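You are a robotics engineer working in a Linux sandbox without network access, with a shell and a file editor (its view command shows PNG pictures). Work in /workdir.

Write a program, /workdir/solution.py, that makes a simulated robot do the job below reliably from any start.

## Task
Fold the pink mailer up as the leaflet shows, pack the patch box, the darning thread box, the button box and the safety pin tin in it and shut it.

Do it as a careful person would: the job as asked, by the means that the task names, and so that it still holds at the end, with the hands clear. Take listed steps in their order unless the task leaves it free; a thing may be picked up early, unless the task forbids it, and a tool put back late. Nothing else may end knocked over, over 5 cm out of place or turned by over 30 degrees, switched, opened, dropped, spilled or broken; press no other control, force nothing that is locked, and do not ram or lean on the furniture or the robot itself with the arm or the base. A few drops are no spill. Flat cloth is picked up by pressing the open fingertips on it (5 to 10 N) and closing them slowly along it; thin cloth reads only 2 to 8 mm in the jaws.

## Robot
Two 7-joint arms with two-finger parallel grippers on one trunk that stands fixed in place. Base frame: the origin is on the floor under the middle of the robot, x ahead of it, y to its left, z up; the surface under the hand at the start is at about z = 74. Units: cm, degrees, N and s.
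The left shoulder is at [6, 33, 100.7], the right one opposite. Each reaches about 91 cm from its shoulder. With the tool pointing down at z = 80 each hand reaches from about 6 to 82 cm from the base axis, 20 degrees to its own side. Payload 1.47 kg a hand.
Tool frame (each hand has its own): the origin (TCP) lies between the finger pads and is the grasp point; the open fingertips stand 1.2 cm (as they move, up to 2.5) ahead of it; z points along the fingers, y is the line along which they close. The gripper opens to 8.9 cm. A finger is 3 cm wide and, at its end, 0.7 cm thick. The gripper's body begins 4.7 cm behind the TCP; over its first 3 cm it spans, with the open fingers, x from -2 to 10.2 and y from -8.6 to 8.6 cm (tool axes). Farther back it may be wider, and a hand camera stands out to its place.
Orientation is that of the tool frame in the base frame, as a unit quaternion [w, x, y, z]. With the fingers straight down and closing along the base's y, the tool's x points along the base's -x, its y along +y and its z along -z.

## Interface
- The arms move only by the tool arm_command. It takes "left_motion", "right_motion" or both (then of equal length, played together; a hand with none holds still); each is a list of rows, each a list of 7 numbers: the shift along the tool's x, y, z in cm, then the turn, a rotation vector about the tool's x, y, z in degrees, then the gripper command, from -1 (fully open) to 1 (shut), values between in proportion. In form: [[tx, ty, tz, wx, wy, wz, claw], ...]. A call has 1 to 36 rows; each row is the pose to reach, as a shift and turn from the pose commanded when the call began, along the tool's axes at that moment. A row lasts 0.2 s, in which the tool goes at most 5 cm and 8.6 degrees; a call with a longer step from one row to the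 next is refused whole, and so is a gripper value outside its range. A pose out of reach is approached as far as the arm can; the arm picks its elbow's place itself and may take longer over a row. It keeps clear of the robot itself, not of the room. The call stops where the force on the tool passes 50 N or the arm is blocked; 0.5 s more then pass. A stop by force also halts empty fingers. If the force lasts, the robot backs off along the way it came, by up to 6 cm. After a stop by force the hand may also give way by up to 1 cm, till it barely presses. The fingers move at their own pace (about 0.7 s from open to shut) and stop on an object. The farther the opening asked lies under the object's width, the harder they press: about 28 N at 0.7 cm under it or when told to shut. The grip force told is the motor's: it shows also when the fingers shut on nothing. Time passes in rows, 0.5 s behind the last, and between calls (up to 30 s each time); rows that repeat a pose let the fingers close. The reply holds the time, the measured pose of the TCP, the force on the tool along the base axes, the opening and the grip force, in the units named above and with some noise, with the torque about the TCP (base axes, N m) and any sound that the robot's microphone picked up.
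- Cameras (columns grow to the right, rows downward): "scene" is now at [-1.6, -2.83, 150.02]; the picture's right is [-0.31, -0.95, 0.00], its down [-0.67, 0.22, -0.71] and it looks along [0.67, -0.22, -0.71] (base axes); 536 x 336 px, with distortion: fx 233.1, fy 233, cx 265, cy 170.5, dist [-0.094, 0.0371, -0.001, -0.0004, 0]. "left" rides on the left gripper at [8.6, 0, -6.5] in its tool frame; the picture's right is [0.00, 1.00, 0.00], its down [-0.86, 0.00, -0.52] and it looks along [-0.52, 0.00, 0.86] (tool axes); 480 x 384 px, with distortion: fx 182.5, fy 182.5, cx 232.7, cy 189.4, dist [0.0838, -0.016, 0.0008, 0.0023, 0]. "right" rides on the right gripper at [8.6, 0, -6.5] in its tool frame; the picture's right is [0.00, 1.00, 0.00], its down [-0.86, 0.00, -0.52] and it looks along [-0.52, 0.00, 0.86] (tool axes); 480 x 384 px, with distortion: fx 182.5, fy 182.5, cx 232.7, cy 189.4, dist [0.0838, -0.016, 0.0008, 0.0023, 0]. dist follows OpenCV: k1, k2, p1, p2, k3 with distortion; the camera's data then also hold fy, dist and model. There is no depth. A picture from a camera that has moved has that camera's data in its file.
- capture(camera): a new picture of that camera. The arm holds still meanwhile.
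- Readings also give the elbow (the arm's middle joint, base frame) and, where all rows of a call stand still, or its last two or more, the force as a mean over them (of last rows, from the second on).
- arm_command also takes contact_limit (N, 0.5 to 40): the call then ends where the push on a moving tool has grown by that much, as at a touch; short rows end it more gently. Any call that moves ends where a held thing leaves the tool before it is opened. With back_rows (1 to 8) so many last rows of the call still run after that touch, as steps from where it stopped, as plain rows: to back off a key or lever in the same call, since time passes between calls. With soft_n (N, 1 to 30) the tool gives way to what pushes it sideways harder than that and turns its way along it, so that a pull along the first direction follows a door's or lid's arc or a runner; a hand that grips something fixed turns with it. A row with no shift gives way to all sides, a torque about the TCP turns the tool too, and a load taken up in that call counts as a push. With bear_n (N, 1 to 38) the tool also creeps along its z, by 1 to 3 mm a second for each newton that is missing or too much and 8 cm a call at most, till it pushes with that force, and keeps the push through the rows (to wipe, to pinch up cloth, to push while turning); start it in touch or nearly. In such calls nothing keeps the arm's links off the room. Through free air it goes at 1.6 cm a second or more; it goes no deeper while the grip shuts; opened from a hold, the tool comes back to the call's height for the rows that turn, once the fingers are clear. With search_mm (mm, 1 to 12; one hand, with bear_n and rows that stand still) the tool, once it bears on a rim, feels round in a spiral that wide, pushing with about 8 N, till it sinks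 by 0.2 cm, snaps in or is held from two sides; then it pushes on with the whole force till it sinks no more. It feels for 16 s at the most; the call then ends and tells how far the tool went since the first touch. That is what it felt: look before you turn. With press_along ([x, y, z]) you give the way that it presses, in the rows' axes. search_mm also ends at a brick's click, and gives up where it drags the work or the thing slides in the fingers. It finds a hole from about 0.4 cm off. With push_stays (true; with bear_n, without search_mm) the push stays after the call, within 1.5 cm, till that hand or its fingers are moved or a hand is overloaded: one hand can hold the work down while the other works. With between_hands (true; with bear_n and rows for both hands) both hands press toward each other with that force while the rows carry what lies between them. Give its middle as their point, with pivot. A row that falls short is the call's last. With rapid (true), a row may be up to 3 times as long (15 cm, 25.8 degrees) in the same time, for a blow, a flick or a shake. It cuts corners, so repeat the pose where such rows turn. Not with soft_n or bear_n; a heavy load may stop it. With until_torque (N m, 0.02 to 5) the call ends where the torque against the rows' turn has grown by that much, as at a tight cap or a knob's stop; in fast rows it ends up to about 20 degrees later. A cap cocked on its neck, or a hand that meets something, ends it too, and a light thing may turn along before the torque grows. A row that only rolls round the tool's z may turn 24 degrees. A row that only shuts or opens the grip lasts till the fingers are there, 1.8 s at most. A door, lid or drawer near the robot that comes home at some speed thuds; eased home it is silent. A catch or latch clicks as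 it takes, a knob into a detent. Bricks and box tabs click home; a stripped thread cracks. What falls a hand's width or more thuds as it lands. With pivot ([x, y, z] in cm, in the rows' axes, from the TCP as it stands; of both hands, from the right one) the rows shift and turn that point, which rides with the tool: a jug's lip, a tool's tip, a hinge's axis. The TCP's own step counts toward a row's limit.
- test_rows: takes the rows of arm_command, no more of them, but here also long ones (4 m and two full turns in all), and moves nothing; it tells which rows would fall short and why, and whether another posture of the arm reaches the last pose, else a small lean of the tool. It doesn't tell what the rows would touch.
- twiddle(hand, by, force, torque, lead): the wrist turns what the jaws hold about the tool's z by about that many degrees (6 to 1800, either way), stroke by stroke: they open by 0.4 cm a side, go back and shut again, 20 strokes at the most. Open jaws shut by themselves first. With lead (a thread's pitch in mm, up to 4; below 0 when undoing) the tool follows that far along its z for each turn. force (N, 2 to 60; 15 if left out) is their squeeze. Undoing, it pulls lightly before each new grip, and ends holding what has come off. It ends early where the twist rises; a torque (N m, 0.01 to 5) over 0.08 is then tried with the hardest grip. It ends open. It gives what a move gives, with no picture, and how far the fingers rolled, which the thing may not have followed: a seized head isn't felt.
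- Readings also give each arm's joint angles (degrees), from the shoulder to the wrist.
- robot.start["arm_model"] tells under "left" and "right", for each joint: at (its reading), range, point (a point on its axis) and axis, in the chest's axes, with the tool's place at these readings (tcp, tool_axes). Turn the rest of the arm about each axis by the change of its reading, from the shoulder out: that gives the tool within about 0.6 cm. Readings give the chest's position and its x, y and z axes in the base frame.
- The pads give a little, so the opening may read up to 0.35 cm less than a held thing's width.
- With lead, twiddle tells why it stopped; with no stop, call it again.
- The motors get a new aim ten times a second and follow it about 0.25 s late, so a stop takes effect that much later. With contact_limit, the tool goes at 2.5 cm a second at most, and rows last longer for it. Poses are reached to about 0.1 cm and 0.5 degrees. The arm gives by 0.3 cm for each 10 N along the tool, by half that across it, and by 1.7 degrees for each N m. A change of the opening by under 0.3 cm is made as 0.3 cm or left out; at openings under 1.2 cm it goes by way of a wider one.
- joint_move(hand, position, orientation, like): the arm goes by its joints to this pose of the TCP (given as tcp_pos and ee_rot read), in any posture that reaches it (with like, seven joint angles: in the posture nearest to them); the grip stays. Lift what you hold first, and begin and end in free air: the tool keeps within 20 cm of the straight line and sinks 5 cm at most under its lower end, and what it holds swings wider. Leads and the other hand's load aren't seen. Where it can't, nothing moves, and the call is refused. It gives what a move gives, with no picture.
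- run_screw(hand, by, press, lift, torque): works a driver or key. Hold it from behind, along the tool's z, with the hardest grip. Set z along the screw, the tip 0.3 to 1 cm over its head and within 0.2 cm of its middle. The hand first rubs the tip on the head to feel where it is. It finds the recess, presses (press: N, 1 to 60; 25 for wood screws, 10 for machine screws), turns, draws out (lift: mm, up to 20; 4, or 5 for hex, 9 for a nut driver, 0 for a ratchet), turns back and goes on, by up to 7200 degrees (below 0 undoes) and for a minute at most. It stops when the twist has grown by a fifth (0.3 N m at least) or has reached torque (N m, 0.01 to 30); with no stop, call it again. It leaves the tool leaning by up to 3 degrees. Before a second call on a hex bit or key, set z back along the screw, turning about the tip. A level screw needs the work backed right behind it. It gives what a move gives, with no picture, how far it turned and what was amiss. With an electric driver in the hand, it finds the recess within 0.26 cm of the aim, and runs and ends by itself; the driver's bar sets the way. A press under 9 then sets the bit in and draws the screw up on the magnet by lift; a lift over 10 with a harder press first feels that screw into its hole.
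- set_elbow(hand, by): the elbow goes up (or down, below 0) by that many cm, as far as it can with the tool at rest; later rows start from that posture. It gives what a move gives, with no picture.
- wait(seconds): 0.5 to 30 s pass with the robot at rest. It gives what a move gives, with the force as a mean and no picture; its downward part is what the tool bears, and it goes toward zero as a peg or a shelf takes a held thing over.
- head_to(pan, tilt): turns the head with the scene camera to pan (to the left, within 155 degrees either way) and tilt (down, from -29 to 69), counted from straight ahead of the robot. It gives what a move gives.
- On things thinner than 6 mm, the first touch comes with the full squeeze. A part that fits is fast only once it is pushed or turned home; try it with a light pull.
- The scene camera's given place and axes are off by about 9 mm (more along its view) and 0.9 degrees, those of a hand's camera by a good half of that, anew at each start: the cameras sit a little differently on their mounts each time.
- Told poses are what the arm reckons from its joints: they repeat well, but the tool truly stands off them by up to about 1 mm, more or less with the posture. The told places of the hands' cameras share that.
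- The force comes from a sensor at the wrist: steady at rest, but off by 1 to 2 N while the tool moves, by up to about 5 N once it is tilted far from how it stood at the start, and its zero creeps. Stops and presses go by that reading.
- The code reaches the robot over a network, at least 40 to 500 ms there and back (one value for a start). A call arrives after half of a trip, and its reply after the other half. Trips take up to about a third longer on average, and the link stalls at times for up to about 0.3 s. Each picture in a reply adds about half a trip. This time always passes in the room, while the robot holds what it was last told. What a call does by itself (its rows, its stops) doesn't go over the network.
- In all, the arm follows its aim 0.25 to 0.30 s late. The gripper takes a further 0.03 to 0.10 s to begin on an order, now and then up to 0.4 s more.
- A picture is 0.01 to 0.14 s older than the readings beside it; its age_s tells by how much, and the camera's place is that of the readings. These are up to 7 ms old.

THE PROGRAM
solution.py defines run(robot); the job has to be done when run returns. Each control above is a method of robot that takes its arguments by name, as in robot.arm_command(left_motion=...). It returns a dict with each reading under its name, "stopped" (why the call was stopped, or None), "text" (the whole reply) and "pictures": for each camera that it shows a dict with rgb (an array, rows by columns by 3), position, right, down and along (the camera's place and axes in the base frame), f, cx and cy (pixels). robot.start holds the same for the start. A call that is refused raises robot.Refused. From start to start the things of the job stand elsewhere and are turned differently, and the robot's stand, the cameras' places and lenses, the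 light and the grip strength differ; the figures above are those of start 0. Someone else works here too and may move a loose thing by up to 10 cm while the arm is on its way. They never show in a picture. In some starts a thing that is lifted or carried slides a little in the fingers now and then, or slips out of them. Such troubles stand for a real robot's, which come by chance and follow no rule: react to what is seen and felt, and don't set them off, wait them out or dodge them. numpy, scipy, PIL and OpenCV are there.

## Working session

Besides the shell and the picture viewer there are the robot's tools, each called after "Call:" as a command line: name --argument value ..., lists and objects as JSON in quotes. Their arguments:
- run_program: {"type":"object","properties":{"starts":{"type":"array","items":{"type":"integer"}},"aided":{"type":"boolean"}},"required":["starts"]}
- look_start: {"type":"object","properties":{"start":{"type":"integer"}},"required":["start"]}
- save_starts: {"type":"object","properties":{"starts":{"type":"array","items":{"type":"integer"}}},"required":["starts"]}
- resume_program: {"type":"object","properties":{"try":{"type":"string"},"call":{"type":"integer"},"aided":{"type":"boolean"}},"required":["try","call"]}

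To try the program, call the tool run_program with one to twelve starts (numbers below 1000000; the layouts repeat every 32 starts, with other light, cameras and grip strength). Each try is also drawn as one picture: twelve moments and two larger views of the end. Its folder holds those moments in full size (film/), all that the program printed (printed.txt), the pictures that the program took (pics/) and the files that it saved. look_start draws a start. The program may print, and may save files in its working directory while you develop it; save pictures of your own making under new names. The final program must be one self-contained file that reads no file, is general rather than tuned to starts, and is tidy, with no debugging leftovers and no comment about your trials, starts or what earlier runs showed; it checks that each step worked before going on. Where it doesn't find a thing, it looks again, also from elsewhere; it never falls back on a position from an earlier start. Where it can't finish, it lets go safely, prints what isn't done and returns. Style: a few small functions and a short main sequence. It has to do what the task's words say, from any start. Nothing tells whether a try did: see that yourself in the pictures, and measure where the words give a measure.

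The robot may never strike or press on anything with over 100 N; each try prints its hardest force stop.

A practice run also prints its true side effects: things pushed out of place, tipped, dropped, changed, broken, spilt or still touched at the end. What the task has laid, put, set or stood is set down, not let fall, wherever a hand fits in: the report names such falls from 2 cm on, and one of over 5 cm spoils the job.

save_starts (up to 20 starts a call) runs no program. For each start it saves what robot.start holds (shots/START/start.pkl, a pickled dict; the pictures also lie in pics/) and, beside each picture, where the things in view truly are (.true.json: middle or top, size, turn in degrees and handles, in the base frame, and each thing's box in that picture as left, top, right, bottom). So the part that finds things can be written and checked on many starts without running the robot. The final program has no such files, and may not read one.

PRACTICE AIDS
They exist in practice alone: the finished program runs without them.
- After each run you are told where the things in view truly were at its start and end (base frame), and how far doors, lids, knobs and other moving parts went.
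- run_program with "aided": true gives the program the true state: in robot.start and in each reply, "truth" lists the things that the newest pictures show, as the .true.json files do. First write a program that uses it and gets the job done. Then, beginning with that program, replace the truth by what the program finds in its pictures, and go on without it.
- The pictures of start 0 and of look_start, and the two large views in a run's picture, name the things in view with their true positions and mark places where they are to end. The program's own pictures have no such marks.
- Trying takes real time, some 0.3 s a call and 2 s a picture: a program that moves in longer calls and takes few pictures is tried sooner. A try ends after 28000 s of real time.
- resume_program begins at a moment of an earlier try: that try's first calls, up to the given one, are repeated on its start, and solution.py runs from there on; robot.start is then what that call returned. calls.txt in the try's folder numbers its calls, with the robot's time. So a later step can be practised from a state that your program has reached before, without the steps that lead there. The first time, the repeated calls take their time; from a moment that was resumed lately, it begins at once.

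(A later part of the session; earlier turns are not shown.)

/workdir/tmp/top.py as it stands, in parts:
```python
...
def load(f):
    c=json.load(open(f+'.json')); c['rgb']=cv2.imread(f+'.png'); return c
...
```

Call:
run_program --starts '[2,0,27]' --aided true

```text
start 2: the program ran to its end; ended at 619 s after 243 calls; force stops 4, the hardest at 60 N; side effects: kit mailer flap is still touched; picture: runs/047_start2/film.png
truly, at the start (base frame, cm): pink mailer middle [46.8, 0.0, 74.1], turned -90.0 degrees; patch box middle [52.3, 34.4, 74.8], turned 44.0 degrees; pink mailer inside top [47.2, 0.0, 74.3], turned -90.0 degrees; darning thread box middle [45.9, -35.9, 74.8], turned -141.0 degrees; button box middle [41.7, 39.8, 74.8], turned 61.0 degrees; safety pin tin middle [55.7, -36.3, 74.8], turned -67.0 degrees; pink mailer right inner wall middle [46.8, -21.5, 74.1], turned to 0.0 degrees (shut 90.0, open 0.0); pink mailer right wall top middle [46.8, -17.4, 74.1], turned to 0.0 degrees (shut 90.0, open 0.0); pink mailer left wall top middle [46.8, 17.4, 74.1], turned to 0.0 degrees (shut 90.0, open 0.0); pink mailer left inner wall middle [46.8, 21.5, 74.1], turned to 0.0 degrees (shut 90.0, open 0.0); pink mailer right outer wall middle [46.8, -13.2, 74.1], turned to -0.0 degrees (shut 90.0, open 0.0); pink mailer left outer wall middle [46.8, 13.2, 74.1], turned to -0.0 degrees (shut 90.0, open 0.0); pink mailer left front ear middle [37.9, 11.3, 74.1], turned to -0.0 degrees (shut 90.0, open 0.0); pink mailer right back ear middle [55.7, -11.3, 74.1], turned to 0.0 degrees (shut 90.0, open 0.0); pink mailer right front ear middle [38.0, -11.3, 74.1], turned to -0.0 degrees (shut 90.0, open 0.0); pink mailer left back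 ear middle [55.6, 11.3, 74.1], turned to 0.0 degrees (shut 90.0, open 0.0)
truly, at the end (base frame, cm): pink mailer middle [37.6, 23.4, 74.1], turned -60.0 degrees; patch box middle [37.8, 23.3, 75.1], turned 31.0 degrees; pink mailer inside top [37.9, 23.6, 74.3], turned -60.0 degrees; darning thread box middle [37.8, 23.5, 76.7], turned 31.0 degrees; button box middle [44.4, 45.3, 74.8], turned 64.0 degrees; safety pin tin middle [37.7, 23.6, 78.4], turned 24.0 degrees; pink mailer tuck flap middle [39.9, 24.7, 95.1], turned to -11.3 degrees (shut 90.0, open 0.0); pink mailer lid middle [41.0, 25.3, 86.7], turned to 11.8 degrees (shut 90.0, open 0.0); pink mailer left lid wing middle [34.4, 31.3, 86.0], turned to 85.2 degrees (shut 90.0, open 0.0); pink mailer right lid wing middle [42.6, 16.9, 86.0], turned to 91.7 degrees (shut 90.0, open 0.0); pink mailer right wall top middle [42.1, 15.6, 81.9], turned to 88.3 degrees (shut 90.0, open 0.0); pink mailer back wall middle [42.0, 25.9, 78.0], turned to 91.0 degrees (shut 90.0, open 0.0); pink mailer left inner wall middle [32.4, 32.4, 81.5], turned to 65.0 degrees (shut 90.0, open 0.0); pink mailer front wall middle [33.2, 20.9, 78.0], turned to 90.9 degrees (shut 90.0, open 0.0); pink mailer right inner wall middle [41.9, 15.9, 78.1], turned to 91.1 degrees (shut 90.0, open 0.0); pink mailer left back ear middle [35.5, 32.7, 77.8], turned to 87.0 degrees (shut 90.0, open 0.0)
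truly, parts that move: pink mailer right inner wall turns from 90 (shut) to 0 (open) degrees: 0 at the start, 0 to 109.8 on the way, 91.1 at the end; pink mailer right wall top turns from 90 (shut) to 0 (open) degrees: 0 at the start, -0.9 to 97.8 on the way, 88.3 at the end; pink mailer left wall top turns from 90 (shut) to 0 (open) degrees: 0 at the start, 0 to 98 on the way, 52.5 at the end; pink mailer left inner wall turns from 90 (shut) to 0 (open) degrees: 0 at the start, 0 to 109.7 on the way, 65 at the end; pink mailer right outer wall turns from 90 (shut) to 0 (open) degrees: -0 at the start, -0 to 90.3 on the way, 89.7 at the end; pink mailer left outer wall turns from 90 (shut) to 0 (open) degrees: -0 at the start, -0 to 90.3 on the way, 89.7 at the end; pink mailer left front ear turns from 90 (shut) to 0 (open) degrees: -0 at the start, -27.4 to 148.6 on the way, 89.5 at the end; pink mailer right back ear turns from 90 (shut) to 0 (open) degrees: 0 at the start, -49.8 to 148.6 on the way, 89.5 at the end
m-T0.2
56/114#225 L[-0.7  0.  10.7] F[ 0.2  6.2 17.2]  dM[-2.1  0.1  0. ] tilt0 finger-l0.0,knuckle-l0.0,knuckle-T0.0,palm-l0.3,palm-T0.2
arc62 #226 L[-1.1 -0.  10.9] F[ 5.   7.5 31.9] LiW=84 T=123 l=15 dM[-2.1  0.   0. ] tilt0 finger-l0.0,knuckle-l0.0,knuckle-T0.0,palm-l0.3,palm-T0.2
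  !227 stopped in row 4 (left hand): the force on the tool passed its limit at 56 N (the readings are from after the stop)
arc68 #227 L[-1.3 -0.2 11.4] F[-0.8 -1.7  3.7] LiW=70 T=119 l=13 dM[-2.7 -0.1  0. ] tilt0 tip-l0.4,finger-l0.0,knuckle-l0.0,knuckle-T0.0,palm-l0.1,palm-T0.1
arc74 #228 L[-1.4 -0.2 11.2] F[ 1.2  4.  36.3] LiW=80 l=14 dM[-2.7 -0.1  0. ] tilt0 tip-l0.4,finger-l0.0,knuckle-l0.0,knuckle-T0.0,palm-l0.1,palm-T0.0
  !229 stopped in row 3 (left hand): the force on the tool passed its limit at 59 N (the readings are from after the stop)
arc80 #229 L[-1.4 -0.2 11.3] F[-1.1 -0.4  4.5] LiW=70 l=12 dM[-2.9 -0.1  0. ] tilt0 finger-l0.0,knuckle-l0.0,knuckle-T0.0,palm-l0.3,palm-T0.2
  !230 stopped in row 5 (left hand): the force on the tool passed its limit at 52 N (the readings are from after the stop)
arc86 #230 L[-1.5 -0.3 11.4] F[-1.3  1.8  5.3] LlG=88 T=115 l=11 dM[-2.9 -0.1  0. ] tilt0 finger-l0.0,knuckle-l0.0,knuckle-T0.0
  !231 stopped in row 5 (left hand): the force on the tool passed its limit at 60 N (the readings are from after the stop)
arc92 #231 L[-1.3 -0.3 11.4] F[-0.6  0.3  4.6] LiW=69 dM[-2.9 -0.2  0. ] tilt0 finger-l0.0,knuckle-l0.0,knuckle-T0.0
press #233 L[-1.5 -0.4 11.3] F[-2.1 -0.4 15.4] LiW=68 LlG=88 RWt=89 RbE=90 RiW=90 RlG=92 T=112 bW=90 fW=91 l=13 dM[-2.9 -0.2  0. ] tilt0 finger-l0.0,knuckle-l0.0,knuckle-T0.0
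rel   #235 L[-1.6 -0.4 11.3] F[-0.6 -1.3  4.1] LiW=68 LlG=88 RWt=89 RbE=90 RiW=90 RlG=92 T=111 bW=90 fW=91 l=12 dM[-2.9 -0.2  0. ] tilt0 finger-l0.0,knuckle-l0.0,knuckle-T0.0
press #238 L[-3.2 -0.  11.5] F[ 0.3  0.8 12.1] LbE=86 LiW=66 LlG=87 RWt=89 RiW=91 RlG=92 T=103 bW=90 fW=91 l=8 dM[ -3.5   0.9 -80. ] tilt0 finger-T0.0
rel   #241 L[-3.5  0.3 16. ] F[ 0.   0.  -0.4] LbE=87 LiW=66 LlG=87 RWt=89 RiW=91 RlG=92 T=68 bW=91 fW=91 l=4 dM[ -3.7   1.3 -82. ] tilt0 finger-T0.0
end   #243 L[-7.9 24.  18.3] F[ 1.1 -0.4  4.5] w1.04 R[ -8.  -24.1  17.9] F[ 0.   0.  -0.1] LbE=87 LiW=65 LlG=85 RWt=88 RiW=91 RlG=92 T=-11 bW=91 fW=91 l=12 dM[-10.2  23.1  32. ] tilt0
[('pink ', [-10.2, 23.1, 0.1], 122, 0), ('patch', [-10.0, 23.0, 1.1], 33, 0), ('darni', [-10.0, 23.2, 2.7], 33, 0), ('butto', [-4.2, 45.2, 0.8], 66, 0), ('safet', [-10.1, 23.3, 4.4], 26, 0)]

start 0: the program ran to its end; ended at 660 s after 250 calls; force stops 0; side effects: none; picture: runs/047_start0/film.png
truly, at the start (base frame, cm): pink mailer middle [56.8, -5.0, 74.1], turned -90.0 degrees; patch box middle [69.4, 27.9, 74.8], turned 165.0 degrees; pink mailer inside top [57.2, -5.0, 74.3], turned -90.0 degrees; darning thread box middle [56.3, -39.1, 74.8], turned -70.0 degrees; button box middle [52.5, 28.9, 74.8], turned -16.0 degrees; safety pin tin middle [67.7, -34.7, 74.8], turned -20.0 degrees; pink mailer right inner wall middle [56.8, -26.5, 74.1], turned to 0.0 degrees (shut 90.0, open 0.0); pink mailer right wall top middle [56.8, -22.4, 74.1], turned to 0.0 degrees (shut 90.0, open 0.0); pink mailer right front ear middle [48.0, -16.3, 74.1], turned to -0.0 degrees (shut 90.0, open 0.0); pink mailer right outer wall middle [56.8, -18.2, 74.1], turned to -0.0 degrees (shut 90.0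, open 0.0); pink mailer left front ear middle [47.9, 6.3, 74.1], turned to -0.0 degrees (shut 90.0, open 0.0); pink mailer right back ear middle [65.7, -16.3, 74.1], turned to 0.0 degrees (shut 90.0, open 0.0); pink mailer left inner wall middle [56.8, 16.5, 74.1], turned to 0.0 degrees (shut 90.0, open 0.0); pink mailer left wall top middle [56.8, 12.4, 74.1], turned to 0.0 degrees (shut 90.0, open 0.0); pink mailer front wall middle [47.8, -5.0, 74.1], turned to -0.0 degrees (shut 90.0, open 0.0); pink mailer left outer wall middle [56.8, 8.2, 74.1], turned to -0.0 degrees (shut 90.0, open 0.0)
truly, at the end (base frame, cm): pink mailer middle [56.8, -4.7, 74.1], turned -94.0 degrees; patch box middle [57.1, -4.7, 75.1], turned -4.0 degrees; pink mailer inside top [57.2, -4.7, 74.3], turned -94.0 degrees; darning thread box middle [56.7, -4.7, 76.7], turned -4.0 degrees; button box middle [56.5, -4.7, 78.4], turned 176.0 degrees; safety pin tin middle [54.2, -4.5, 80.0], turned -4.0 degrees; pink mailer left wall top middle [57.8, 9.9, 80.1], turned to 54.2 degrees (shut 90.0, open 0.0); pink mailer left inner wall middle [57.6, 6.2, 81.4], turned to 63.2 degrees (shut 90.0, open 0.0); pink mailer right wall top middle [56.2, -13.7, 81.9], turned to 87.7 degrees (shut 90.0, open 0.0); pink mailer right front ear middle [53.2, -13.5, 77.9], turned to 89.4 degrees (shut 90.0, open 0.0); pink mailer left outer wall middle [57.6, 7.3, 76.9], turned to 46.3 degrees (shut 90.0, open 0.0); pink mailer left front ear middle [54.5, 4.7, 77.9], turned to 84.8 degrees (shut 90.0, open 0.0); pink mailer right outer wall middle [56.2, -14.0, 78.0], turned to 89.6 degrees (shut 90.0, open 0.0); pink mailer right inner wall middle [56.2, -13.3, 78.1], turned to 91.8 degrees (shut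 90.0, open 0.0); pink mailer right back ear middle [64.8, -16.5, 74.8], turned to 1.1 degrees (shut 90.0, open 0.0); pink mailer left back ear middle [66.4, 6.0, 74.8], turned to 1.0 degrees (shut 90.0, open 0.0)
truly, parts that move: pink mailer right inner wall turns from 90 (shut) to 0 (open) degrees: 0 at the start, -0.3 to 110.4 on the way, 91.8 at the end; pink mailer right wall top turns from 90 (shut) to 0 (open) degrees: 0 at the start, -0.8 to 97.8 on the way, 87.7 at the end; pink mailer right front ear turns from 90 (shut) to 0 (open) degrees: -0 at the start, -26 to 149.5 on the way, 89.4 at the end; pink mailer right outer wall turns from 90 (shut) to 0 (open) degrees: -0 at the start, -0 to 90.3 on the way, 89.6 at the end; pink mailer left front ear turns from 90 (shut) to 0 (open) degrees: -0 at the start, -26 to 149.8 on the way, 84.8 at the end; pink mailer right back ear turns from 90 (shut) to 0 (open) degrees: 0 at the start, -0.9 to 9.1 on the way, 1.1 at the end; pink mailer left inner wall turns from 90 (shut) to 0 (open) degrees: 0 at the start, -0.1 to 106.3 on the way, 63.2 at the end; pink mailer left wall top turns from 90 (shut) to 0 (open) degrees: 0 at the start, -0.1 to 98.3 on the way, 54.2 at the end
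M[ 0.1  0.  -1. ] tilt0 
rel   #213 L[ 0.1 16.  20.1] F[-0.6 -0.2 -1.2] LWt=53 LfE=86 LiW=62 LoW=50 RWt=88 RfE=90 RiW=92 RoW=90 bW=10 fW=90 dM[ 0.1  0.  -1. ] tilt0 
  !218 left hand out of reach, approached as far as the arm can: row 16 (row 16: joint 1 at its end (1 is at the shoulder); short by 1.5 cm and 0.0 degrees)
  !219 left hand out of reach, approached as far as the arm can: row 1 (row 1: joint 1 at its end (1 is at the shoulder); short by 0.8 cm and 0.0 degrees)
top   #219 L[ 1.7  4.6 25.7] F[-0.5 -0.1 -0.8]  
  !220 left hand out of reach, approached as far as the arm can: row 4 (row 4: joint 1 at its end (1 is at the shoulder); short by 0.8 cm and 0.0 degrees)
8/92  #220 L[ 1.6  3.3 22.7] F[-0.6 -0.3 -0.7]  
  !221 left hand out of reach, approached as far as the arm can: row 6 (row 6: joint 1 at its end (1 is at the shoulder); short by 0.6 cm and 0.0 degrees)
14/97 #221 L[ 0.9  1.1 17.9] F[-0.8 -0.2 -1. ]  
20/102#222 L[ 0.  -0.  14.5] F[-0.8 -0.  -1.1]  
28/108#223 L[-0.4  0.  13.1] F[-0.7 -0.  -0.8]  
36/113#224 L[-0.4 -0.  11.9] F[-0.7 -0.2 -1. ]  
44/115#225 L[-0.6  0.  11. ] F[-0.7 -0.1 -0.9]  
50/115#226 L[-0.7 -0.1 10.6] F[-0.8 -0.  -1. ]  
56/114#227 L[-0.9  0.  10.2] F[-0.4 -0.5 -0.9]  
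arc62 #228 L[-1.7  0.1  9.8] F[-0.5 -0.5 -0.5]  
arc68 #229 L[-2.5 -0.   9.5] F[-0.5  0.1 -1. ]  
arc74 #230 L[-2.5 -0.   9.1] F[-0.6 -0.  -0.8]  
arc80 #231 L[-2.7  0.   8.7] F[-0.5 -0.  -1.1]  
arc86 #232 L[-2.7 -0.1  8.2] F[-0.7 -0.  -0.9]  
arc92 #233 L[-2.8  0.1  8. ] F[-0.6 -0.  -0.9]  
press #238 L[-2.3 -0.1  2.5] F[-1.   2.2 15.7] LWt=53 LfE=85 LiW=62 LoW=50 RWt=88 RfE=89 RiW=92 RoW=90 bW=10 fW=89 knuckle-fW0.0
rel   #240 L[-2.5 -0.  10.9] F[-0.5 -0.  -0.9] LWt=53 LfE=85 LiW=62 LoW=50 RWt=88 RfE=90 RiW=92 RoW=90 bW=10 fW=89 
press #246 L[-3.5 -0.2  1.6] F[ 2.1 -2.  10.9] LWt=54 LfE=85 LiW=65 LoW=47 RWt=88 RfE=90 RiW=92 RoW=90 bW=10 fW=89 dM[-0.2  0.3 -1. ] tilt0 tip-fW0.0,finger-fW0.1,knuckle-fW0.0,knuckle-LiW0.0,knuckle-RfE0.4,knuckle-RiW0.0,palm-fW0.1
rel   #248 L[-3.9 -0.  15.2] F[-1.   0.4 -0.9] LWt=54 LfE=85 LiW=63 LoW=46 RWt=88 RfE=89 RiW=92 RoW=90 bW=10 fW=88 dM[-0.4  0.4 -1. ] tilt0 
end   #250 L[-7.9 24.  18. ] F[-0.5  0.1 -1. ] w0.96 R[ -7.6 -24.2  18. ] F[-0.3 -0.8  0.6] LWt=54 LfE=85 LiW=63 LoW=46 RWt=88 RfE=89 RiW=92 RoW=90 dM[-0.4  0.4 -1. ] tilt0
[('pink ', [-0.4, 0.4, 0.1], 89, 0), ('patch', [-0.1, 0.4, 1.1], 179, 0), ('darni', [-0.5, 0.4, 2.7], 179, 0), ('butto', [-0.7, 0.4, 4.4], 179, 0), ('safet', [-3.0, 0.4, 6.0], 179, 0)]

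start 27: the program ran to its end; ended at 686 s after 250 calls; force stops 0; side effects: none; picture: runs/047_start27/film.png
truly, at the start (base frame, cm): pink mailer middle [46.8, 3.8, 74.1], turned -90.0 degrees; patch box middle [58.0, 34.4, 74.8], turned 161.0 degrees; pink mailer inside top [47.2, 3.8, 74.3], turned -90.0 degrees; darning thread box middle [42.9, -34.8, 74.8], turned -91.0 degrees; button box middle [46.3, 38.0, 74.8], turned -65.0 degrees; safety pin tin middle [56.6, -33.1, 74.8], turned -173.0 degrees; pink mailer right inner wall middle [46.9, -17.7, 74.1], turned to 0.0 degrees (shut 90.0, open 0.0); pink mailer right wall top middle [46.8, -13.6, 74.1], turned to 0.0 degrees (shut 90.0, open 0.0); pink mailer right outer wall middle [46.8, -9.4, 74.1], turned to -0.0 degrees (shut 90.0, open 0.0); pink mailer right front ear middle [38.0, -7.5, 74.1], turned to -0.0 degrees (shut 90.0, open 0.0); pink mailer right back ear middle [55.7, -7.5, 74.1], turned to 0.0 degrees (shut 90.0, open 0.0); pink mailer left wall top middle [46.8, 21.2, 74.1], turned to 0.0 degrees (shut 90.0, open 0.0); pink mailer left inner wall middle [46.8, 25.3, 74.1], turned to 0.0 degrees (shut 90.0, open 0.0); pink mailer left front ear middle [37.9, 15.1, 74.1], turned to -0.0 degrees (shut 90.0, open 0.0); pink mailer left outer wall middle [46.8, 17.0, 74.1], turned to -0.0 degrees (shut 90.0, open 0.0); pink mailer front wall middle [37.8, 3.8, 74.1], turned to -0.0 degrees (shut 90.0, open 0.0)
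truly, at the end (base frame, cm): pink mailer middle [46.8, 3.2, 74.1], turned -95.0 degrees; patch box middle [47.2, 3.1, 75.1], turned -5.0 degrees; pink mailer inside top [47.2, 3.1, 74.3], turned -95.0 degrees; button box middle [47.4, 3.1, 78.4], turned 174.0 degrees; safety pin tin middle [47.1, 3.1, 80.0], turned -4.0 degrees; pink mailer right wall top middle [46.0, -5.8, 81.9], turned to 86.8 degrees (shut 90.0, open 0.0); pink mailer left wall top middle [47.6, 12.1, 81.9], turned to 88.5 degrees (shut 90.0, open 0.0); pink mailer right front ear middle [43.1, -5.6, 77.9], turned to 89.5 degrees (shut 90.0, open 0.0); pink mailer right outer wall middle [45.9, -6.2, 78.0], turned to 89.7 degrees (shut 90.0, open 0.0); pink mailer right inner wall middle [46.0, -5.4, 78.1], turned to 92.7 degrees (shut 90.0, open 0.0); pink mailer right lid wing middle [46.3, -4.9, 78.8], turned to 91.8 degrees (shut 90.0, open 0.0); pink mailer left front ear middle [44.7, 12.4, 77.9], turned to 89.5 degrees (shut 90.0, open 0.0); pink mailer left outer wall middle [47.7, 12.5, 78.0], turned to 89.7 degrees (shut 90.0, open 0.0); pink mailer right back ear middle [48.7, -6.1, 77.8], turned to 89.5 degrees (shut 90.0, open 0.0); pink mailer left lid wing middle [47.8, 11.2, 78.8], turned to 91.2 degrees (shut 90.0, open 0.0); pink mailer left inner wall middle [47.6, 11.8, 78.1], turned to 90.9 degrees (shut 90.0, open 0.0)
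truly, parts that move: pink mailer right inner wall turns from 90 (shut) to 0 (open) degrees: 0 at the start, -0.1 to 109.7 on the way, 92.7 at the end; pink mailer right wall top turns from 90 (shut) to 0 (open) degrees: 0 at the start, -0.9 to 93.5 on the way, 86.8 at the end; pink mailer right outer wall turns from 90 (shut) to 0 (open) degrees: -0 at the start, -0 to 90.3 on the way, 89.7 at the end; pink mailer right front ear turns from 90 (shut) to 0 (open) degrees: -0 at the start, -24.9 to 148.5 on the way, 89.5 at the end; pink mailer right back ear turns from 90 (shut) to 0 (open) degrees: 0 at the start, -51.9 to 145.7 on the way, 89.5 at the end; pink mailer left wall top turns from 90 (shut) to 0 (open) degrees: 0 at the start, 0 to 98.2 on the way, 88.5 at the end; pink mailer left inner wall turns from 90 (shut) to 0 (open) degrees: 0 at the start, -0.1 to 110.2 on the way, 90.9 at the end; pink mailer left front ear turns from 90 (shut) to 0 (open) degrees: -0 at the start, -24.9 to 148.8 on the way, 89.5 at the end
2 L[ 1.1  5.3 21.2] F[-0.1  3.6  1.1] w0.33 T=29 l=8 tip-T0.0,finger-T0.0
flap  #213 L[-0.4  5.3 17.1] F[-0.4  4.6  1.5] w0.33 T=91 tip-T0.0,finger-T0.0,finger-LG0.1
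rel   #215 L[ 0.  15.7 20. ] F[ 0.6 -0.1  1.1] LWt=89 LfE=90 RWt=87 RfE=90 RiW=92 RlG=92 RoW=90 bW=91 fW=91 l=1 
top   #221 L[ 3.2  0.  18.1] F[-0.3 -1.1  2.3] T=83 l=4 tip-T0.0
8/92  #222 L[ 1.2  0.  16.9] F[ 0.4 -1.1  2.8] T=87 l=12 tip-T0.0
14/97 #223 L[ 0.5  0.  15.7] F[ 0.4 -0.2  3.3] T=94 l=17 tip-T0.0
20/102#224 L[-0.   0.  14.5] F[0.  0.  3.6] T=98 l=23 tip-T0.0
28/108#225 L[-0.4  0.  13. ] F[-0.4 -0.3  3. ] T=107 l=29 tip-l0.3,tip-T0.0
36/113#226 L[-0.4 -0.  11.8] F[-0.5  0.4  3.4] T=113 l=32 tip-l0.0,tip-T0.0
44/115#227 L[-0.3 -0.  11.3] F[ 1.9 -0.4  4.7] T=121 l=30 dM[-0.3 -0.   0. ] tilt0 tip-l0.0,tip-T0.2,finger-l0.2
50/115#228 L[-0.6 -0.1 10.9] F[ 0.8  0.4 10.3] T=119 l=36 dM[-0.3 -0.   0. ] tilt0 tip-l0.0,tip-T0.3,finger-l0.3
56/114#229 L[-1.  -0.1 10.2] F[ 0.8  0.4 10.1] l=49 dM[-0.3 -0.   0. ] tilt0 tip-l0.0,tip-T0.3
arc62 #230 L[-1.8  0.   9.6] F[ 1.9 -1.   6.4] RWt=87 RiW=93 T=109 l=59 dM[-0.4  0.1  0. ] tilt0 tip-l0.0
arc68 #231 L[-2.4  0.1  9.4] F[1.6 0.2 5.4] l=62 dM[-0.5  0.1  0. ] tilt0 tip-l0.0
arc74 #232 L[-2.6  0.1  9.1] F[1.5 0.9 5.8] T=106 l=67 dM[-0.5  0.1  0. ] tilt0 tip-l0.0
arc80 #233 L[-2.7  0.1  8.7] F[1.1 2.2 4.9] T=102 l=75 dM[-0.5  0.1  0. ] tilt0 tip-l0.0
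arc86 #234 L[-2.7  0.   8.2] F[1.2 1.6 4.9] T=97 l=82 dM[-0.5  0.1  0. ] tilt0 tip-l0.0
arc92 #235 L[-2.7 -0.   7.8] F[0.5 1.5 4.6] T=92 l=88 dM[-0.5 -0.   0. ] tilt0 tip-l0.0
press #239 L[-2.9 -0.2  5.3] F[ 0.7 -0.3 12.3] LWt=88 LiW=91 LlG=91 RWt=87 RiW=93 RlG=92 T=88 bW=91 fW=89 l=92 dM[-1.2 -0.1  0. ] tilt0 finger-l0.0
rel   #242 L[-3.2  0.1 12. ] F[0.1 0.  0.3] LWt=88 LiW=91 LlG=91 RWt=87 RiW=93 RlG=92 T=88 bW=91 fW=89 l=92 dM[-1.2 -0.1  0. ] tilt0 
press #245 L[-3.4 -0.   7.7] F[2.4 0.3 9.9] LWt=88 LiW=91 LlG=91 RWt=87 RiW=93 RlG=92 T=88 bW=91 fW=89 l=92 dM[-1.2 -0.2  0. ] tilt0 tip-fW0.2,tip-l0.0,tip-T0.3
rel   #248 L[-3.8  0.2 16. ] F[0.2 0.  0. ] LWt=88 LfE=90 LiW=91 LlG=91 RWt=87 RlG=92 T=88 bW=91 fW=89 l=91 dM[-1.2 -0.1  0. ] tilt0 
end   #250 L[-8.1 23.9 18. ] F[0.4 0.3 0.4] w1.04 R[ -8.1 -24.   18.1] F[ 0.3 -0.1  0.3] LWt=88 LfE=90 LlG=91 LoW=90 RWt=87 RbE=90 RfE=90 RiW=93 RlG=92 RoW=90 dM[-1.2 -0.1  0. ] tilt0
[('pink ', [-1.2, -0.1, 0.1], 90, 0), ('patch', [-0.8, -0.2, 1.1], 0, 0), ('darni', [-0.8, -0.1, 2.7], 0, 0), ('butto', [-0.6, -0.2, 4.4], 179, 0), ('safet', [-0.9, -0.2, 6.0], 1, 0)]
```

```bash
cd /workdir; grep -n "" runs/047_start2/printed.txt | sed -n '1,112p' | cut -c1-210 | awk 'NR<=12 || NR>=20'
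```

```text
1:[('pink ', [0.0, 0.0, 0.1], 90, 0), ('patch', [5.5, 34.4, 0.8], 44, 0), ('darni', [-0.9, -35.9, 0.8], 39, 0), ('butto', [-5.1, 39.8, 0.8], 61, 0), ('safet', [8.9, -36.3, 0.8], 113, 0)]
2:pre   #8 L[-8.2  3.   0.2] F[-8.2  0.1  3.4]  tip-base0.1,tip-fW0.0
3:lift  #9 L[-3.4  3.1 12.3] F[-6.2  0.5  3.4] LoW=3 RoW=4 bW=38 fW=10 dM[1.3 0.1 0. ] tilt38 
4:pin   #17 R[ 0.2 -2.9  1.1] F[ 0.5  1.5 30.4] LoW=0 RoW=0 bW=12 fW=23 dM[ 0.4  0.  -2. ] tilt0 tip-base0.0
5:fw    #18 L[-6.8  2.9  6.4] F[-3.  -0.3 -0.6] fW=76 dM[ 0.4  0.  -2. ] tilt0 tip-fW0.0,finger-fW0.1
6:bw    #20 L[14.   5.  19.3] F[ 1.4 -0.2  0.3] T=3 bW=67 fW=36 l=9 dM[ 0.5 -0.1 -2. ] tilt0 
7:bw    #21 L[25.2  5.   6.6] F[0.2 0.1 0.2] T=1 bW=28 l=1 dM[ 0.5 -0.1 -2. ] tilt0 finger-T0.1,knuckle-T0.0
8:pin   #27 R[  0.1 -19.9   0.9] F[-1.2  0.6 30.9]  dM[ 0.  0. -1.] tilt0 tip-RiW0.0
9:bw    #28 L[-8.5  5.  16.3] F[0.3 0.5 0.2] l=6 dM[ 0.  0. -1.] tilt0 
10:bw    #29 L[1.3 5.  5.7] F[-1.3  1.9  5.6] bW=136 l=2 dM[ 0.  0. -1.] tilt0 tip-bW0.0,tip-l0.0
11:press #31 L[1.  4.9 4. ] F[ 1.8  0.7 19.5] LbE=-22 RbE=-22 bW=147 dM[ 0.  0. -1.] tilt0 tip-bW0.0
12:press #32 L[1.  4.8 3.8] F[ 1.8 -0.  16.8] LbE=-28 RbE=-28 bW=149 dM[ 0.  0. -1.] tilt0 tip-bW0.0
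20:press #40 L[0.6 4.9 2.9] F[ 2.6 -0.8  2.6] LbE=-64 bW=157 dM[ 0.  0. -1.] tilt0 tip-bW0.0
21:press #41 L[0.6 4.9 2.9] F[ 2.5 -0.7  2.7]  dM[ 0.  0. -1.] tilt0 tip-bW0.0
22:press #42 L[0.6 4.9 2.9] F[ 2.2 -0.6  2.9]  dM[ 0.  0. -1.] tilt0 tip-bW0.0
23:press #43 L[0.6 4.9 2.9] F[ 1.7 -0.6  3.9]  dM[ 0.  0. -1.] tilt0 tip-bW0.0
24:press #44 L[0.6 4.9 2.9] F[ 1.7 -0.5  3.9]  dM[-0.1 -0.  -1. ] tilt0 tip-bW0.0
25:rel   #45 L[13.8 19.9 21.7] F[-0.1 -0.6  0.3] RbE=-36 bW=96 dM[-0.1 -0.  -1. ] tilt0 
26:95.7
27:fw    #47 L[-0.5 -3.1  4.5] F[-5.5  1.2  3.3] LfE=-3 RfE=-3 fW=138 dM[ 0.1  0.  -1. ] tilt0 tip-fW0.0
28:press #49 L[-0.3 -3.1  3.9] F[-1.5 -0.5  9. ] LfE=-13 RfE=-13 fW=143 dM[ 0.1  0.  -1. ] tilt0 tip-fW0.0
29:rel   #52 L[-8.  21.9 16. ] F[ 0.3 -0.2 -0.1] LfE=-11 RbE=-35 RfE=-11 dM[ 0.1  0.  -1. ] tilt0 
30:pinch #59 R[-5.1 -4.3  5.1] F[0.2 1.  7.2] w0.29 LfE=-11 RbE=-35 RfE=-11 bW=93 fW=90 tip-fW0.0,finger-fW0.0
31:ear   #61 L[-1.6  6.   1.1] F[1.  0.8 0.4] LbE=-35 LfE=149 dM[ 0.  -0.2  0. ] tilt0 tip-base0.4,tip-LfE0.0,finger-LfE0.2,conn-LG0.1
32:rel   #63 L[-1.7 18.   5. ] F[-0.4 -0.3 -0.5] LfE=85 dM[ 0.  -0.2  0. ] tilt0 
33:ear   #65 L[1.7 6.1 1.1] F[-0.4  0.6  0. ] LbE=148 bW=89 dM[ 0.  -0.2  0. ] tilt0 tip-base0.4,tip-LbE0.0,finger-LbE0.2,body-LG0.0,conn-LG0.0,wrist-LG0.2
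34:rel   #67 L[ 1.5 18.   4.9] F[ 0.3 -0.3  0. ] LbE=84 bW=87 dM[ 0.  -0.2  0. ] tilt0 
35:pinch #77 L[-5.1  4.2  5. ] F[ 0.1 -0.2  5. ] w0.29  tip-fW0.0,finger-fW0.0
36:ear   #80 R[-1.6 -6.1  1.2] F[ 1.3 -0.6 -0.4] RfE=151 tip-RfE0.0,finger-RfE0.3
37:rel   #82 R[ -1.7 -18.    5. ] F[0.4 0.1 0.2] RfE=86 
38:ear   #84 R[ 1.6 -6.1  1.1] F[-0.4 -0.8  0.1] RbE=149 tip-base0.4,tip-RbE0.0,finger-RbE0.3,body-RG0.1,conn-RG0.2,wrist-RG0.0
39:rel   #86 R[  1.6 -17.9   5. ] F[0.1 0.2 0.1] RbE=85 
40:tilt  #88 L[-5.1  5.3  5.8] F[-0.4 -2.7  5.6] w0.29 LoW=10 dM[-0.   0.2  0. ] tilt10 tip-fW0.0,finger-fW0.0,finger-LfE0.0
41:under #90 R[ -1.  -21.6   5.4] F[ 0.3 -1.  -0.1] RWt=5 RiW=5 RoW=9 dM[-0.   0.3  0. ] tilt10 
42:level #93 L[-5.2  4.5  5. ] F[-0.1 -0.8  6.4] w0.29 LoW=0 RWt=8 RiW=8 RoW=26 dM[-0.   0.2  0. ] tilt0 tip-fW0.0,finger-fW0.0
43:side  #94 R[ -0.9 -10.9  13.6] F[ 0.2 -0.4  0.6] LbE=84 LfE=84 RWt=6 RfE=89 RiW=5 RoW=84 bW=86 fW=90 dM[-0.   0.2  0. ] tilt0 tip-RiW0.0,finger-RiW0.0
44:  HANDS 1.9 at call 95
45:roll  #95 R[-1.  -6.6 12.1] F[-0.1 -0.4  1.6] RWt=35 RiW=13 RoW=90 dM[-0.   0.2  0. ] tilt0 tip-RiW0.0,finger-RiW0.4
46:  HANDS 1.2 at call 96
47:roll  #96 R[-1.1 -6.7  8.2] F[0.4 0.3 1.3] RWt=82 RbE=89 RiW=11 RoW=88 dM[-0.   0.2  0. ] tilt0 tip-RoW0.2,tip-RiW0.0
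48:down  #97 R[-0.3 -7.2  3.8] F[0.7 0.5 1.2] RWt=98 RiW=37 dM[-0.   0.2  0. ] tilt0 tip-RiW0.0
49:shut  #98 R[-0.4 -8.3  3.6] F[-0.1  3.3 -2.9] RiW=66 dM[-0.   0.2  0. ] tilt0 tip-RfE0.2,tip-RbE0.2,tip-RoW0.0,tip-RiW0.0,finger-RfE0.2,finger-RbE0.2,finger-RoW0.0,finger-RiW0.4
50:8.2
51:shut  #99 R[-0.3 -8.6  3.7] F[-0.3  4.3 -1.3] RWt=86 RiW=81 dM[0. 0. 1.] tilt0 tip-RfE0.4,tip-RbE0.4,tip-RoW0.1,tip-RiW0.0,finger-RfE0.4,finger-RbE0.4,finger-RoW0.0,finger-RiW0.1
52:12.7
53:shut  #100 R[-0.3 -9.1  3.9] F[-0.9  3.7  2.5] w0.96 RWt=70 RiW=110 RoW=90 dM[0. 0. 1.] tilt0 tip-RfE0.2,tip-RbE0.3,tip-RoW0.1,tip-RiW0.0,finger-RfE0.2,finger-RbE0.3,finger-RoW0.1,finger-RiW0.0
54:20.9
55:open  #101 R[-0.3 -9.2  3.7] F[ 0.  -0.2  0.5] LbE=84 LfE=84 RWt=79 RbE=90 RfE=90 RiW=101 RoW=90 fW=90 dM[-0.   0.2  0. ] tilt0 tip-RiW0.3,finger-RiW0.3
56:deep  #102 R[-0.3 -9.   2.2] F[0.4 0.  0.2]  dM[-0.   0.2  0. ] tilt0 tip-RiW0.4,finger-RiW0.4
57:  !103 heard: click
58:seat  #103 R[-0.3 -8.8  1.3] F[-3.8 -2.1 12.2] LbE=84 LfE=84 RWt=90 RbE=90 RfE=90 RiW=90 RoW=90 bW=88 fW=90 dM[-0.   0.2  0. ] tilt0 tip-RoW0.4,finger-RoW0.4,palm-RoW0.3,palm-RiW0.2
59:up    #104 R[-0.3 -9.2  3.4] F[0.3 0.4 0.1] LbE=84 LfE=84 RWt=90 RbE=90 RfE=90 RiW=90 RoW=90 bW=88 fW=90 dM[-0.   0.2  0. ] tilt0 tip-RiW0.3,finger-RiW0.3
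60:pinch #114 R[-5.  -4.2  5. ] F[-0.4 -0.   7.9] w0.31  dM[-0.   0.2  1. ] tilt0 tip-fW0.0,finger-fW0.0
61:tilt  #115 R[-5.  -5.3  5.9] F[-0.3  1.9  6.7] w0.31  dM[ 0.  -0.1  1. ] tilt11 tip-fW0.0,finger-fW0.0,finger-RfE0.0,finger-RoW0.1,finger-RiW0.0
62:under #117 L[-1.  21.6  5.4] F[-0.2  0.9  0. ] LWt=5 LiW=5 LoW=9 dM[ 0.1 -0.2  0. ] tilt11 
63:level #120 R[-5.  -4.2  5. ] F[0.1 0.4 7.8] w0.29 LWt=8 LiW=7 LoW=27 dM[-0.   0.2  1. ] tilt0 tip-fW0.0,finger-fW0.0
64:side  #121 L[-1.  10.9 13.4] F[0.1 0.3 0. ] LWt=5 LiW=5 LoW=86 RWt=90 RbE=90 RfE=90 RiW=90 RoW=90 fW=90 dM[-0.   0.2  1. ] tilt0 tip-LiW0.2,finger-LiW0.4
65:  HANDS 1.5 at call 122
66:roll  #122 L[-0.9  6.4 12.1] F[-0.1  0.3  1.6] LWt=38 LiW=13 dM[-0.   0.1  1. ] tilt0 tip-LiW0.0,finger-LiW0.0
67:  HANDS 0.8 at call 123
68:roll  #123 L[-1.   6.8  8.2] F[-0.4 -0.2  0.8] LWt=83 LbE=89 LfE=89 LiW=11 dM[-0.   0.1  1. ] tilt0 tip-LoW0.2,tip-LiW0.1
69:down  #124 L[-0.3  7.2  3.7] F[-1.  -0.6  0.9] LWt=98 LiW=36 LoW=89 dM[-0.   0.1  1. ] tilt0 tip-LiW0.0
70:shut  #125 L[-0.2  8.5  3.7] F[ 1.3 -1.5  0.6] LiW=66 dM[0. 0. 1.] tilt0 tip-LfE0.4,tip-LbE0.4,tip-LoW0.1,tip-LiW0.0,finger-LfE0.4,finger-LbE0.4,finger-LoW0.1,finger-LiW0.2
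71:7.5
72:shut  #126 L[-0.4  8.7  3.8] F[ 0.8 -0.8  0.9] LWt=88 LiW=78 dM[-0.   0.2  1. ] tilt1 tip-LoW0.2,tip-LiW0.0,finger-LoW0.2,finger-LiW0.0
73:13.6
74:shut  #127 L[-0.3  8.9  3.9] F[-0.2 -1.3  6. ] w1.51 LWt=74 LiW=99 dM[-0.   0.2  1. ] tilt1 tip-LoW0.2,tip-LiW0.0,finger-LoW0.2,finger-LiW0.0
75:20.4
76:open  #128 L[-0.3  9.2  3.6] F[-0.2 -0.  -0.3] LWt=69 LbE=90 LfE=90 LiW=110 LoW=90 RWt=89 RfE=90 RiW=90 RoW=90 fW=91 dM[-0.   0.2  1. ] tilt0 tip-LiW0.3,finger-LiW0.3
77:deep  #129 L[-0.3  9.   2.2] F[-0.5 -0.4 -0.3]  dM[-0.   0.2  1. ] tilt0 tip-LiW0.4,finger-LiW0.4
78:seat  #130 L[-0.2  8.9  1.6] F[-3.5  2.8 12.7] LWt=69 LbE=90 LfE=90 LiW=110 LoW=90 RWt=89 RfE=90 RiW=90 RoW=90 fW=90 dM[-0.   0.2  1. ] tilt0 palm-LiW0.3
79:up    #131 L[-0.4  9.   3.4] F[-0.4  0.1 -0.2] LWt=69 LbE=90 LfE=90 LiW=109 LoW=90 RWt=89 RfE=90 RiW=90 RoW=90 fW=90 dM[-0.   0.2  1. ] tilt0 tip-LiW0.4
80:end   #134 L[-0.4  9.  16. ] F[-0.3 -0.1 -0.5] R[-5.1 -4.4 15.9] F[-0.1 -0.2  0.3] LWt=69 LfE=90 LiW=109 LoW=90 RWt=89 RfE=90 dM[-0.   0.2  1. ] tilt0
81:[('pink ', [-0.0, 0.2, 0.1], 91, 0), ('patch', [3.6, 34.8, 0.8], 47, 0), ('darni', [0.9, -35.7, 0.8], 42, 0), ('butto', [-7.3, 39.7, 0.8], 64, 0), ('safet', [10.7, -35.6, 0.8], 116, 0)]
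82:grip  #139 L[ 4.2 34.6  0.6] F[-0.2 -0.  -0.5]  
83:5.12 23.6
84:lift  #140 L[ 4.2 34.5 13. ] F[-0.1  0.4 -0.5]  
85:in    #142 L[0.4 0.  2. ] F[-0.2 -0.  -0.6]  
86:  !143 stopped in row 7 (left hand): the force on the tool changed by as much as was asked; the commanded pose now lies on the row's line, as far along as the tool got
87:down  #143 L[ 0.4 -0.1  0.7] F[0.2 0.5 0.4]  tip-base0.3
88:open  #144 L[ 0.4 -0.1  1. ] F[-0.1  0.2 -0.5]  
89:[('pink ', [0.0, 0.0, 0.1], 90, 0), ('patch', [0.4, -0.1, 1.1], 0, 0), ('darni', [0.3, -35.9, 0.8], 41, 0), ('butto', [-6.6, 39.6, 0.8], 63, 0), ('safet', [10.1, -36.0, 0.8], 115, 0)]
90:grip  #150 R[  0.3 -35.9   0.5] F[ 0.3 -0.2 -0.2]  
91:4.91 21.9
92:lift  #151 R[  0.3 -36.   13.1] F[ 0.1 -0.2  0. ]  
93:in    #153 R[ 0.3 -0.   3.5] F[-0.5 -0.5  0.1]  
94:  !154 stopped in row 7 (right hand): the force on the tool changed by as much as was asked; the commanded pose now lies on the row's line, as far along as the tool got
95:down  #154 R[0.4 0.  2.2] F[ 0.  -0.5  0.5]  
96:open  #155 R[0.3 0.  2.5] F[ 0.  -0.1  0.2]  
97:[('pink ', [0.0, 0.0, 0.1], 90, 0), ('patch', [0.4, -0.1, 1.1], 0, 0), ('darni', [0.4, 0.1, 2.7], 0, 0), ('butto', [-6.6, 39.6, 0.8], 63, 0), ('safet', [10.1, -36.0, 0.8], 115, 0)]
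98:grip  #161 L[-6.6 39.7  0.5] F[-0.2 -0.2 -0.4]  
99:3.41 0.0
100:lift  #162 L[-6.7 39.6 13.1] F[-0.2 -0.2 -0.2]  
101:in    #164 L[0.3 0.1 5.2] F[ 0.1  0.  -0.3]  
102:  !165 stopped in row 7 (left hand): the force on the tool changed by as much as was asked; the commanded pose now lies on the row's line, as far along as the tool got
103:down  #165 L[0.4 0.  3.9] F[-0.5 -0.1  0.5]  
104:open  #166 L[0.3 0.  4.1] F[-0.3 -0.3 -0.4]  
105:[('pink ', [0.0, 0.0, 0.1], 90, 0), ('patch', [0.4, -0.1, 1.1], 0, 0), ('darni', [0.5, 0.1, 2.7], 0, 0), ('butto', [-4.1, 45.2, 0.8], 66, 0), ('safet', [10.1, -36.0, 0.8], 115, 0)]
106:grip  #172 R[ 10.  -36.    0.6] F[-0.1 -0.4 -0.3]  
107:4.81 23.8
108:lift  #173 R[ 10.1 -35.9  13. ] F[-0.3 -0.6 -0.3]  
109:in    #175 R[ 0.3 -0.   6.8] F[ 0.  -0.3 -0.3]  
110:down  #176 R[0.4 0.  5.2] F[-0.1 -0.4 -0.2]  
111:open  #177 R[0.3 0.  5.5] F[-0.1 -0.2  0.2]  
112:[('pink ', [0.0, 0.0, 0.1], 90, 0), ('patch', [0.4, -0.1, 1.1], 0, 0), ('darni', [0.5, 0.1, 2.7], 0, 0), ('butto', [-4.1, 45.2, 0.8], 66, 0), ('safet', [0.4, 0.1, 4.4], 174, 0)]
```

```bash
cd /workdir; sed -n '1,22p' runs/047_start0/printed.txt | cut -c1-230; grep -c '!' runs/047_start0/printed.txt; grep 'reach' runs/047_start0/printed.txt | cut -c1-200
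```

```text
[('pink ', [0.0, 0.0, 0.1], 90, 0), ('patch', [12.6, 32.9, 0.8], 165, 0), ('darni', [-0.5, -34.1, 0.8], 110, 0), ('butto', [-4.3, 33.9, 0.8], 164, 0), ('safet', [10.9, -29.7, 0.8], 160, 0)]
pre   #8 L[-8.2  3.   0.2] F[-7.9  1.8  4.2]  tip-base0.1,tip-fW0.0
  HANDS 1.9 at call 9
lift  #9 L[-3.3  3.  12.4] F[-7.1  1.2  4.8] LoW=4 RoW=4 bW=38 fW=12 dM[1.2 0.  0. ] tilt38 
pin   #17 R[ 0.2 -2.9  1.2] F[ 1.7  1.8 30.5] LoW=0 RoW=0 bW=12 fW=24 dM[ 0.3 -0.2 -1. ] tilt0 tip-base0.0
fw    #18 L[-6.9  3.   6.4] F[-3.4  0.3 -0.2] fW=77 dM[ 0.3 -0.2 -1. ] tilt0 tip-fW0.0,finger-fW0.3
  !19 left hand out of reach, approached as far as the arm can: row 25 (row 25: the arm is stretched; short by 2.6 cm and 0.0 degrees)
  !20 left hand out of reach, approached as far as the arm can: row 1 (row 1: the arm is stretched; short by 1.5 cm and 0.0 degrees)
bw    #20 L[21.4 14.8  9.9] F[ 0.1 -0.5 -0.4] fW=37 dM[ 0.3 -0.2 -1. ] tilt0 
  !21 left hand out of reach, approached as far as the arm can: row 6 (row 6: the arm is stretched; short by 3.5 cm and 0.0 degrees)
bw    #21 L[19.6  4.9 15.4] F[ 0.1 -0.6 -0.2]  dM[ 0.3 -0.2 -1. ] tilt0 
pin   #27 R[ -0.1 -19.9   1. ] F[-1.6  0.8 30.8]  tip-RiW0.0
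  !28 left hand out of reach, approached as far as the arm can: row 1 (row 1: the arm is stretched; short by 1.5 cm and 0.0 degrees)
bw    #28 L[19.6  5.6 15. ] F[ 0.1 -0.4 -0.2]  
bw    #29 L[1.2 5.  5.5] F[ 0.3 -0.6 -0.1]  
press #31 L[0.4 5.  2.9] F[ 0.1 -0.2 -0.2]  
press #32 L[0.4 4.9 2.9] F[ 0.1 -0.2 -0.1]  
press #33 L[0.4 4.9 2.9] F[ 0.1 -0.2 -0.2]  
press #34 L[0.4 5.  2.8] F[ 0.2 -0.1 -0.1]  
press #35 L[0.4 5.  2.8] F[ 0.1  0.  -0.2]  
press #36 L[0.3 5.  3. ] F[ 0.2  0.  -0.3]  
press #37 L[0.4 5.  2.9] F[ 0.2 -0.2 -0.2]  
13
  !19 left hand out of reach, approached as far as the arm can: row 25 (row 25: the arm is stretched; short by 2.6 cm and 0.0 degrees)
  !20 left hand out of reach, approached as far as the arm can: row 1 (row 1: the arm is stretched; short by 1.5 cm and 0.0 degrees)
  !21 left hand out of reach, approached as far as the arm can: row 6 (row 6: the arm is stretched; short by 3.5 cm and 0.0 degrees)
  !28 left hand out of reach, approached as far as the arm can: row 1 (row 1: the arm is stretched; short by 1.5 cm and 0.0 degrees)
  !218 left hand out of reach, approached as far as the arm can: row 16 (row 16: joint 1 at its end (1 is at the shoulder); short by 1.5 cm and 0.0 degrees)
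  !219 left hand out of reach, approached as far as the arm can: row 1 (row 1: joint 1 at its end (1 is at the shoulder); short by 0.8 cm and 0.0 degrees)
  !220 left hand out of reach, approached as far as the arm can: row 4 (row 4: joint 1 at its end (1 is at the shoulder); short by 0.8 cm and 0.0 degrees)
  !221 left hand out of reach, approached as far as the arm can: row 6 (row 6: joint 1 at its end (1 is at the shoulder); short by 0.6 cm and 0.0 degrees)
```

```bash
cd /workdir; python3 - <<'E'
import pickle,numpy as np
s=pickle.load(open('shots/0/start.pkl','rb'))
for h in ('left','right'): print(h,[j['range'] for j in s['arm_model'][h]['joints']] if 'joints' in s['arm_model'][h] else s['arm_model'][h].keys())
for run in ('047_start0','047_start27'):
    T=[eval(l) for l in open(f'runs/{run}/trace.txt')]
    for k,h in enumerate(('L','R')):
        J=np.array([t[2][k][1] for t in T]); E=np.array([t[2][k][2] for t in T])
        print(run,h,'min',J.min(0).round(),'max',J.max(0).round(),'elbow',E.min(0).round(),E.max(0).round())
T=[eval(l) for l in open(f'runs/047_start0/trace.txt')]
for t in T[200:222]: print(t[0],np.round(t[2][0][0]).astype(int),np.round(t[2][0][1]).astype(int),np.round(t[2][0][2]).astype(int))
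E
```

```text
left dict_keys(['at', 'range', 'point', 'axis', 'slides', 'tcp', 'tool_axes'])
right dict_keys(['at', 'range', 'point', 'axis', 'slides', 'tcp', 'tool_axes'])
047_start0 L min [   7.  -95. -142.   19.  -85.   12. -118.] max [175.  80.  -1. 135.  73. 103. 167.] elbow [10. 13. 97.] [ 36.  57. 129.]
047_start0 R min [   5.  -20.  -88.   84.  -49.   19. -167.] max [ 72.  62.   7. 142.  93.  90. 136.] elbow [  5. -41. 112.] [ 32. -16. 130.]
047_start27 L min [   5.  -26.  -74.   63. -102.   16. -166.] max [ 63.  65.  28. 153.  89. 112. 141.] elbow [ -0.  21. 109.] [ 33.  42. 130.]
047_start27 R min [   0.  -28.  -38.  102.  -55.   23. -147.] max [ 64.  42.  30. 155.  93.  74. 150.] elbow [ -3. -42. 120.] [ 26. -17. 130.]
201 [ 66   9  86   2  60 448   1] [ 142  -60 -122   92   17   48   78] [ 30  46 113]
202 [ 62   8  86   2  60 448   1] [ 138  -56 -119  103   20   42   75] [ 28  47 115]
203 [ 61   3  86   2  60 448   5] [ 141  -56 -118  106   22   36   77] [ 29  45 115]
204 [ 61   2  86   2  60 448   7] [ 144  -57 -118  104   22   35   78] [ 30  44 115]
205 [ 62   1  86   2  60 448   4] [ 146  -57 -119  102   21   36   79] [ 30  44 115]
206 [ 62   0  86   2  60 448   2] [ 146  -57 -119  102   21   36   79] [ 30  44 115]
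207 [ 61  14  88   2  60 448   2] [ 128  -52 -117  105   20   49   74] [ 25  49 117]
208 [ 62   0  96   3  90 448   7] [ 137  -73 -106  100   34   43   64] [ 30  49 108]
209 [ 62   0  96   3  90 448   5] [ 137  -73 -106  100   34   44   64] [ 30  49 108]
210 [ 58   0  95   3  90 410   0] [ 129  -80 -100  111   25   35   29] [ 28  52 105]
211 [ 57   0  91   3  90 350   0] [126 -95 -99 115   2  31 -20] [27 54 97]
212 [ 57   0  91   3  90 350   0] [126 -95 -99 115   2  31 -20] [27 54 97]
213 [ 58  11  94   3  90 390   0] [ 115  -82 -101  113   16   47   13] [ 23  57 104]
214 [ 54  19  96   1  30 358   3] [105 -36 -90 116  -8  58  16] [ 16  48 124]
215 [ 54  19  96   1  30 358   7] [106 -36 -90 116  -8  58  16] [ 16  48 124]
216 [ 54  19  96   1  30 358   7] [106 -36 -90 116  -8  58  16] [ 16  48 124]
217 [ 54  19  96   1  30 358   7] [106 -36 -90 116  -8  58  16] [ 16  48 124]
218 [ 59   0 100   0   0 267   7] [175 -60 -92  60 -62 103 -36] [ 32  30 115]
219 [ 59  -1 100   0   0 267   7] [175 -60 -92  60 -62 102 -35] [ 32  30 115]
220 [ 59  -2  97   0   0 267   7] [175 -64 -89  63 -67 102 -32] [ 33  30 113]
221 [ 58  -4  92   0   0 267   6] [175 -69 -89  67 -71  98 -28] [ 34  30 111]
222 [ 57  -5  88   0   0 267   6] [175 -72 -91  72 -72  95 -26] [ 34  30 110]
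```

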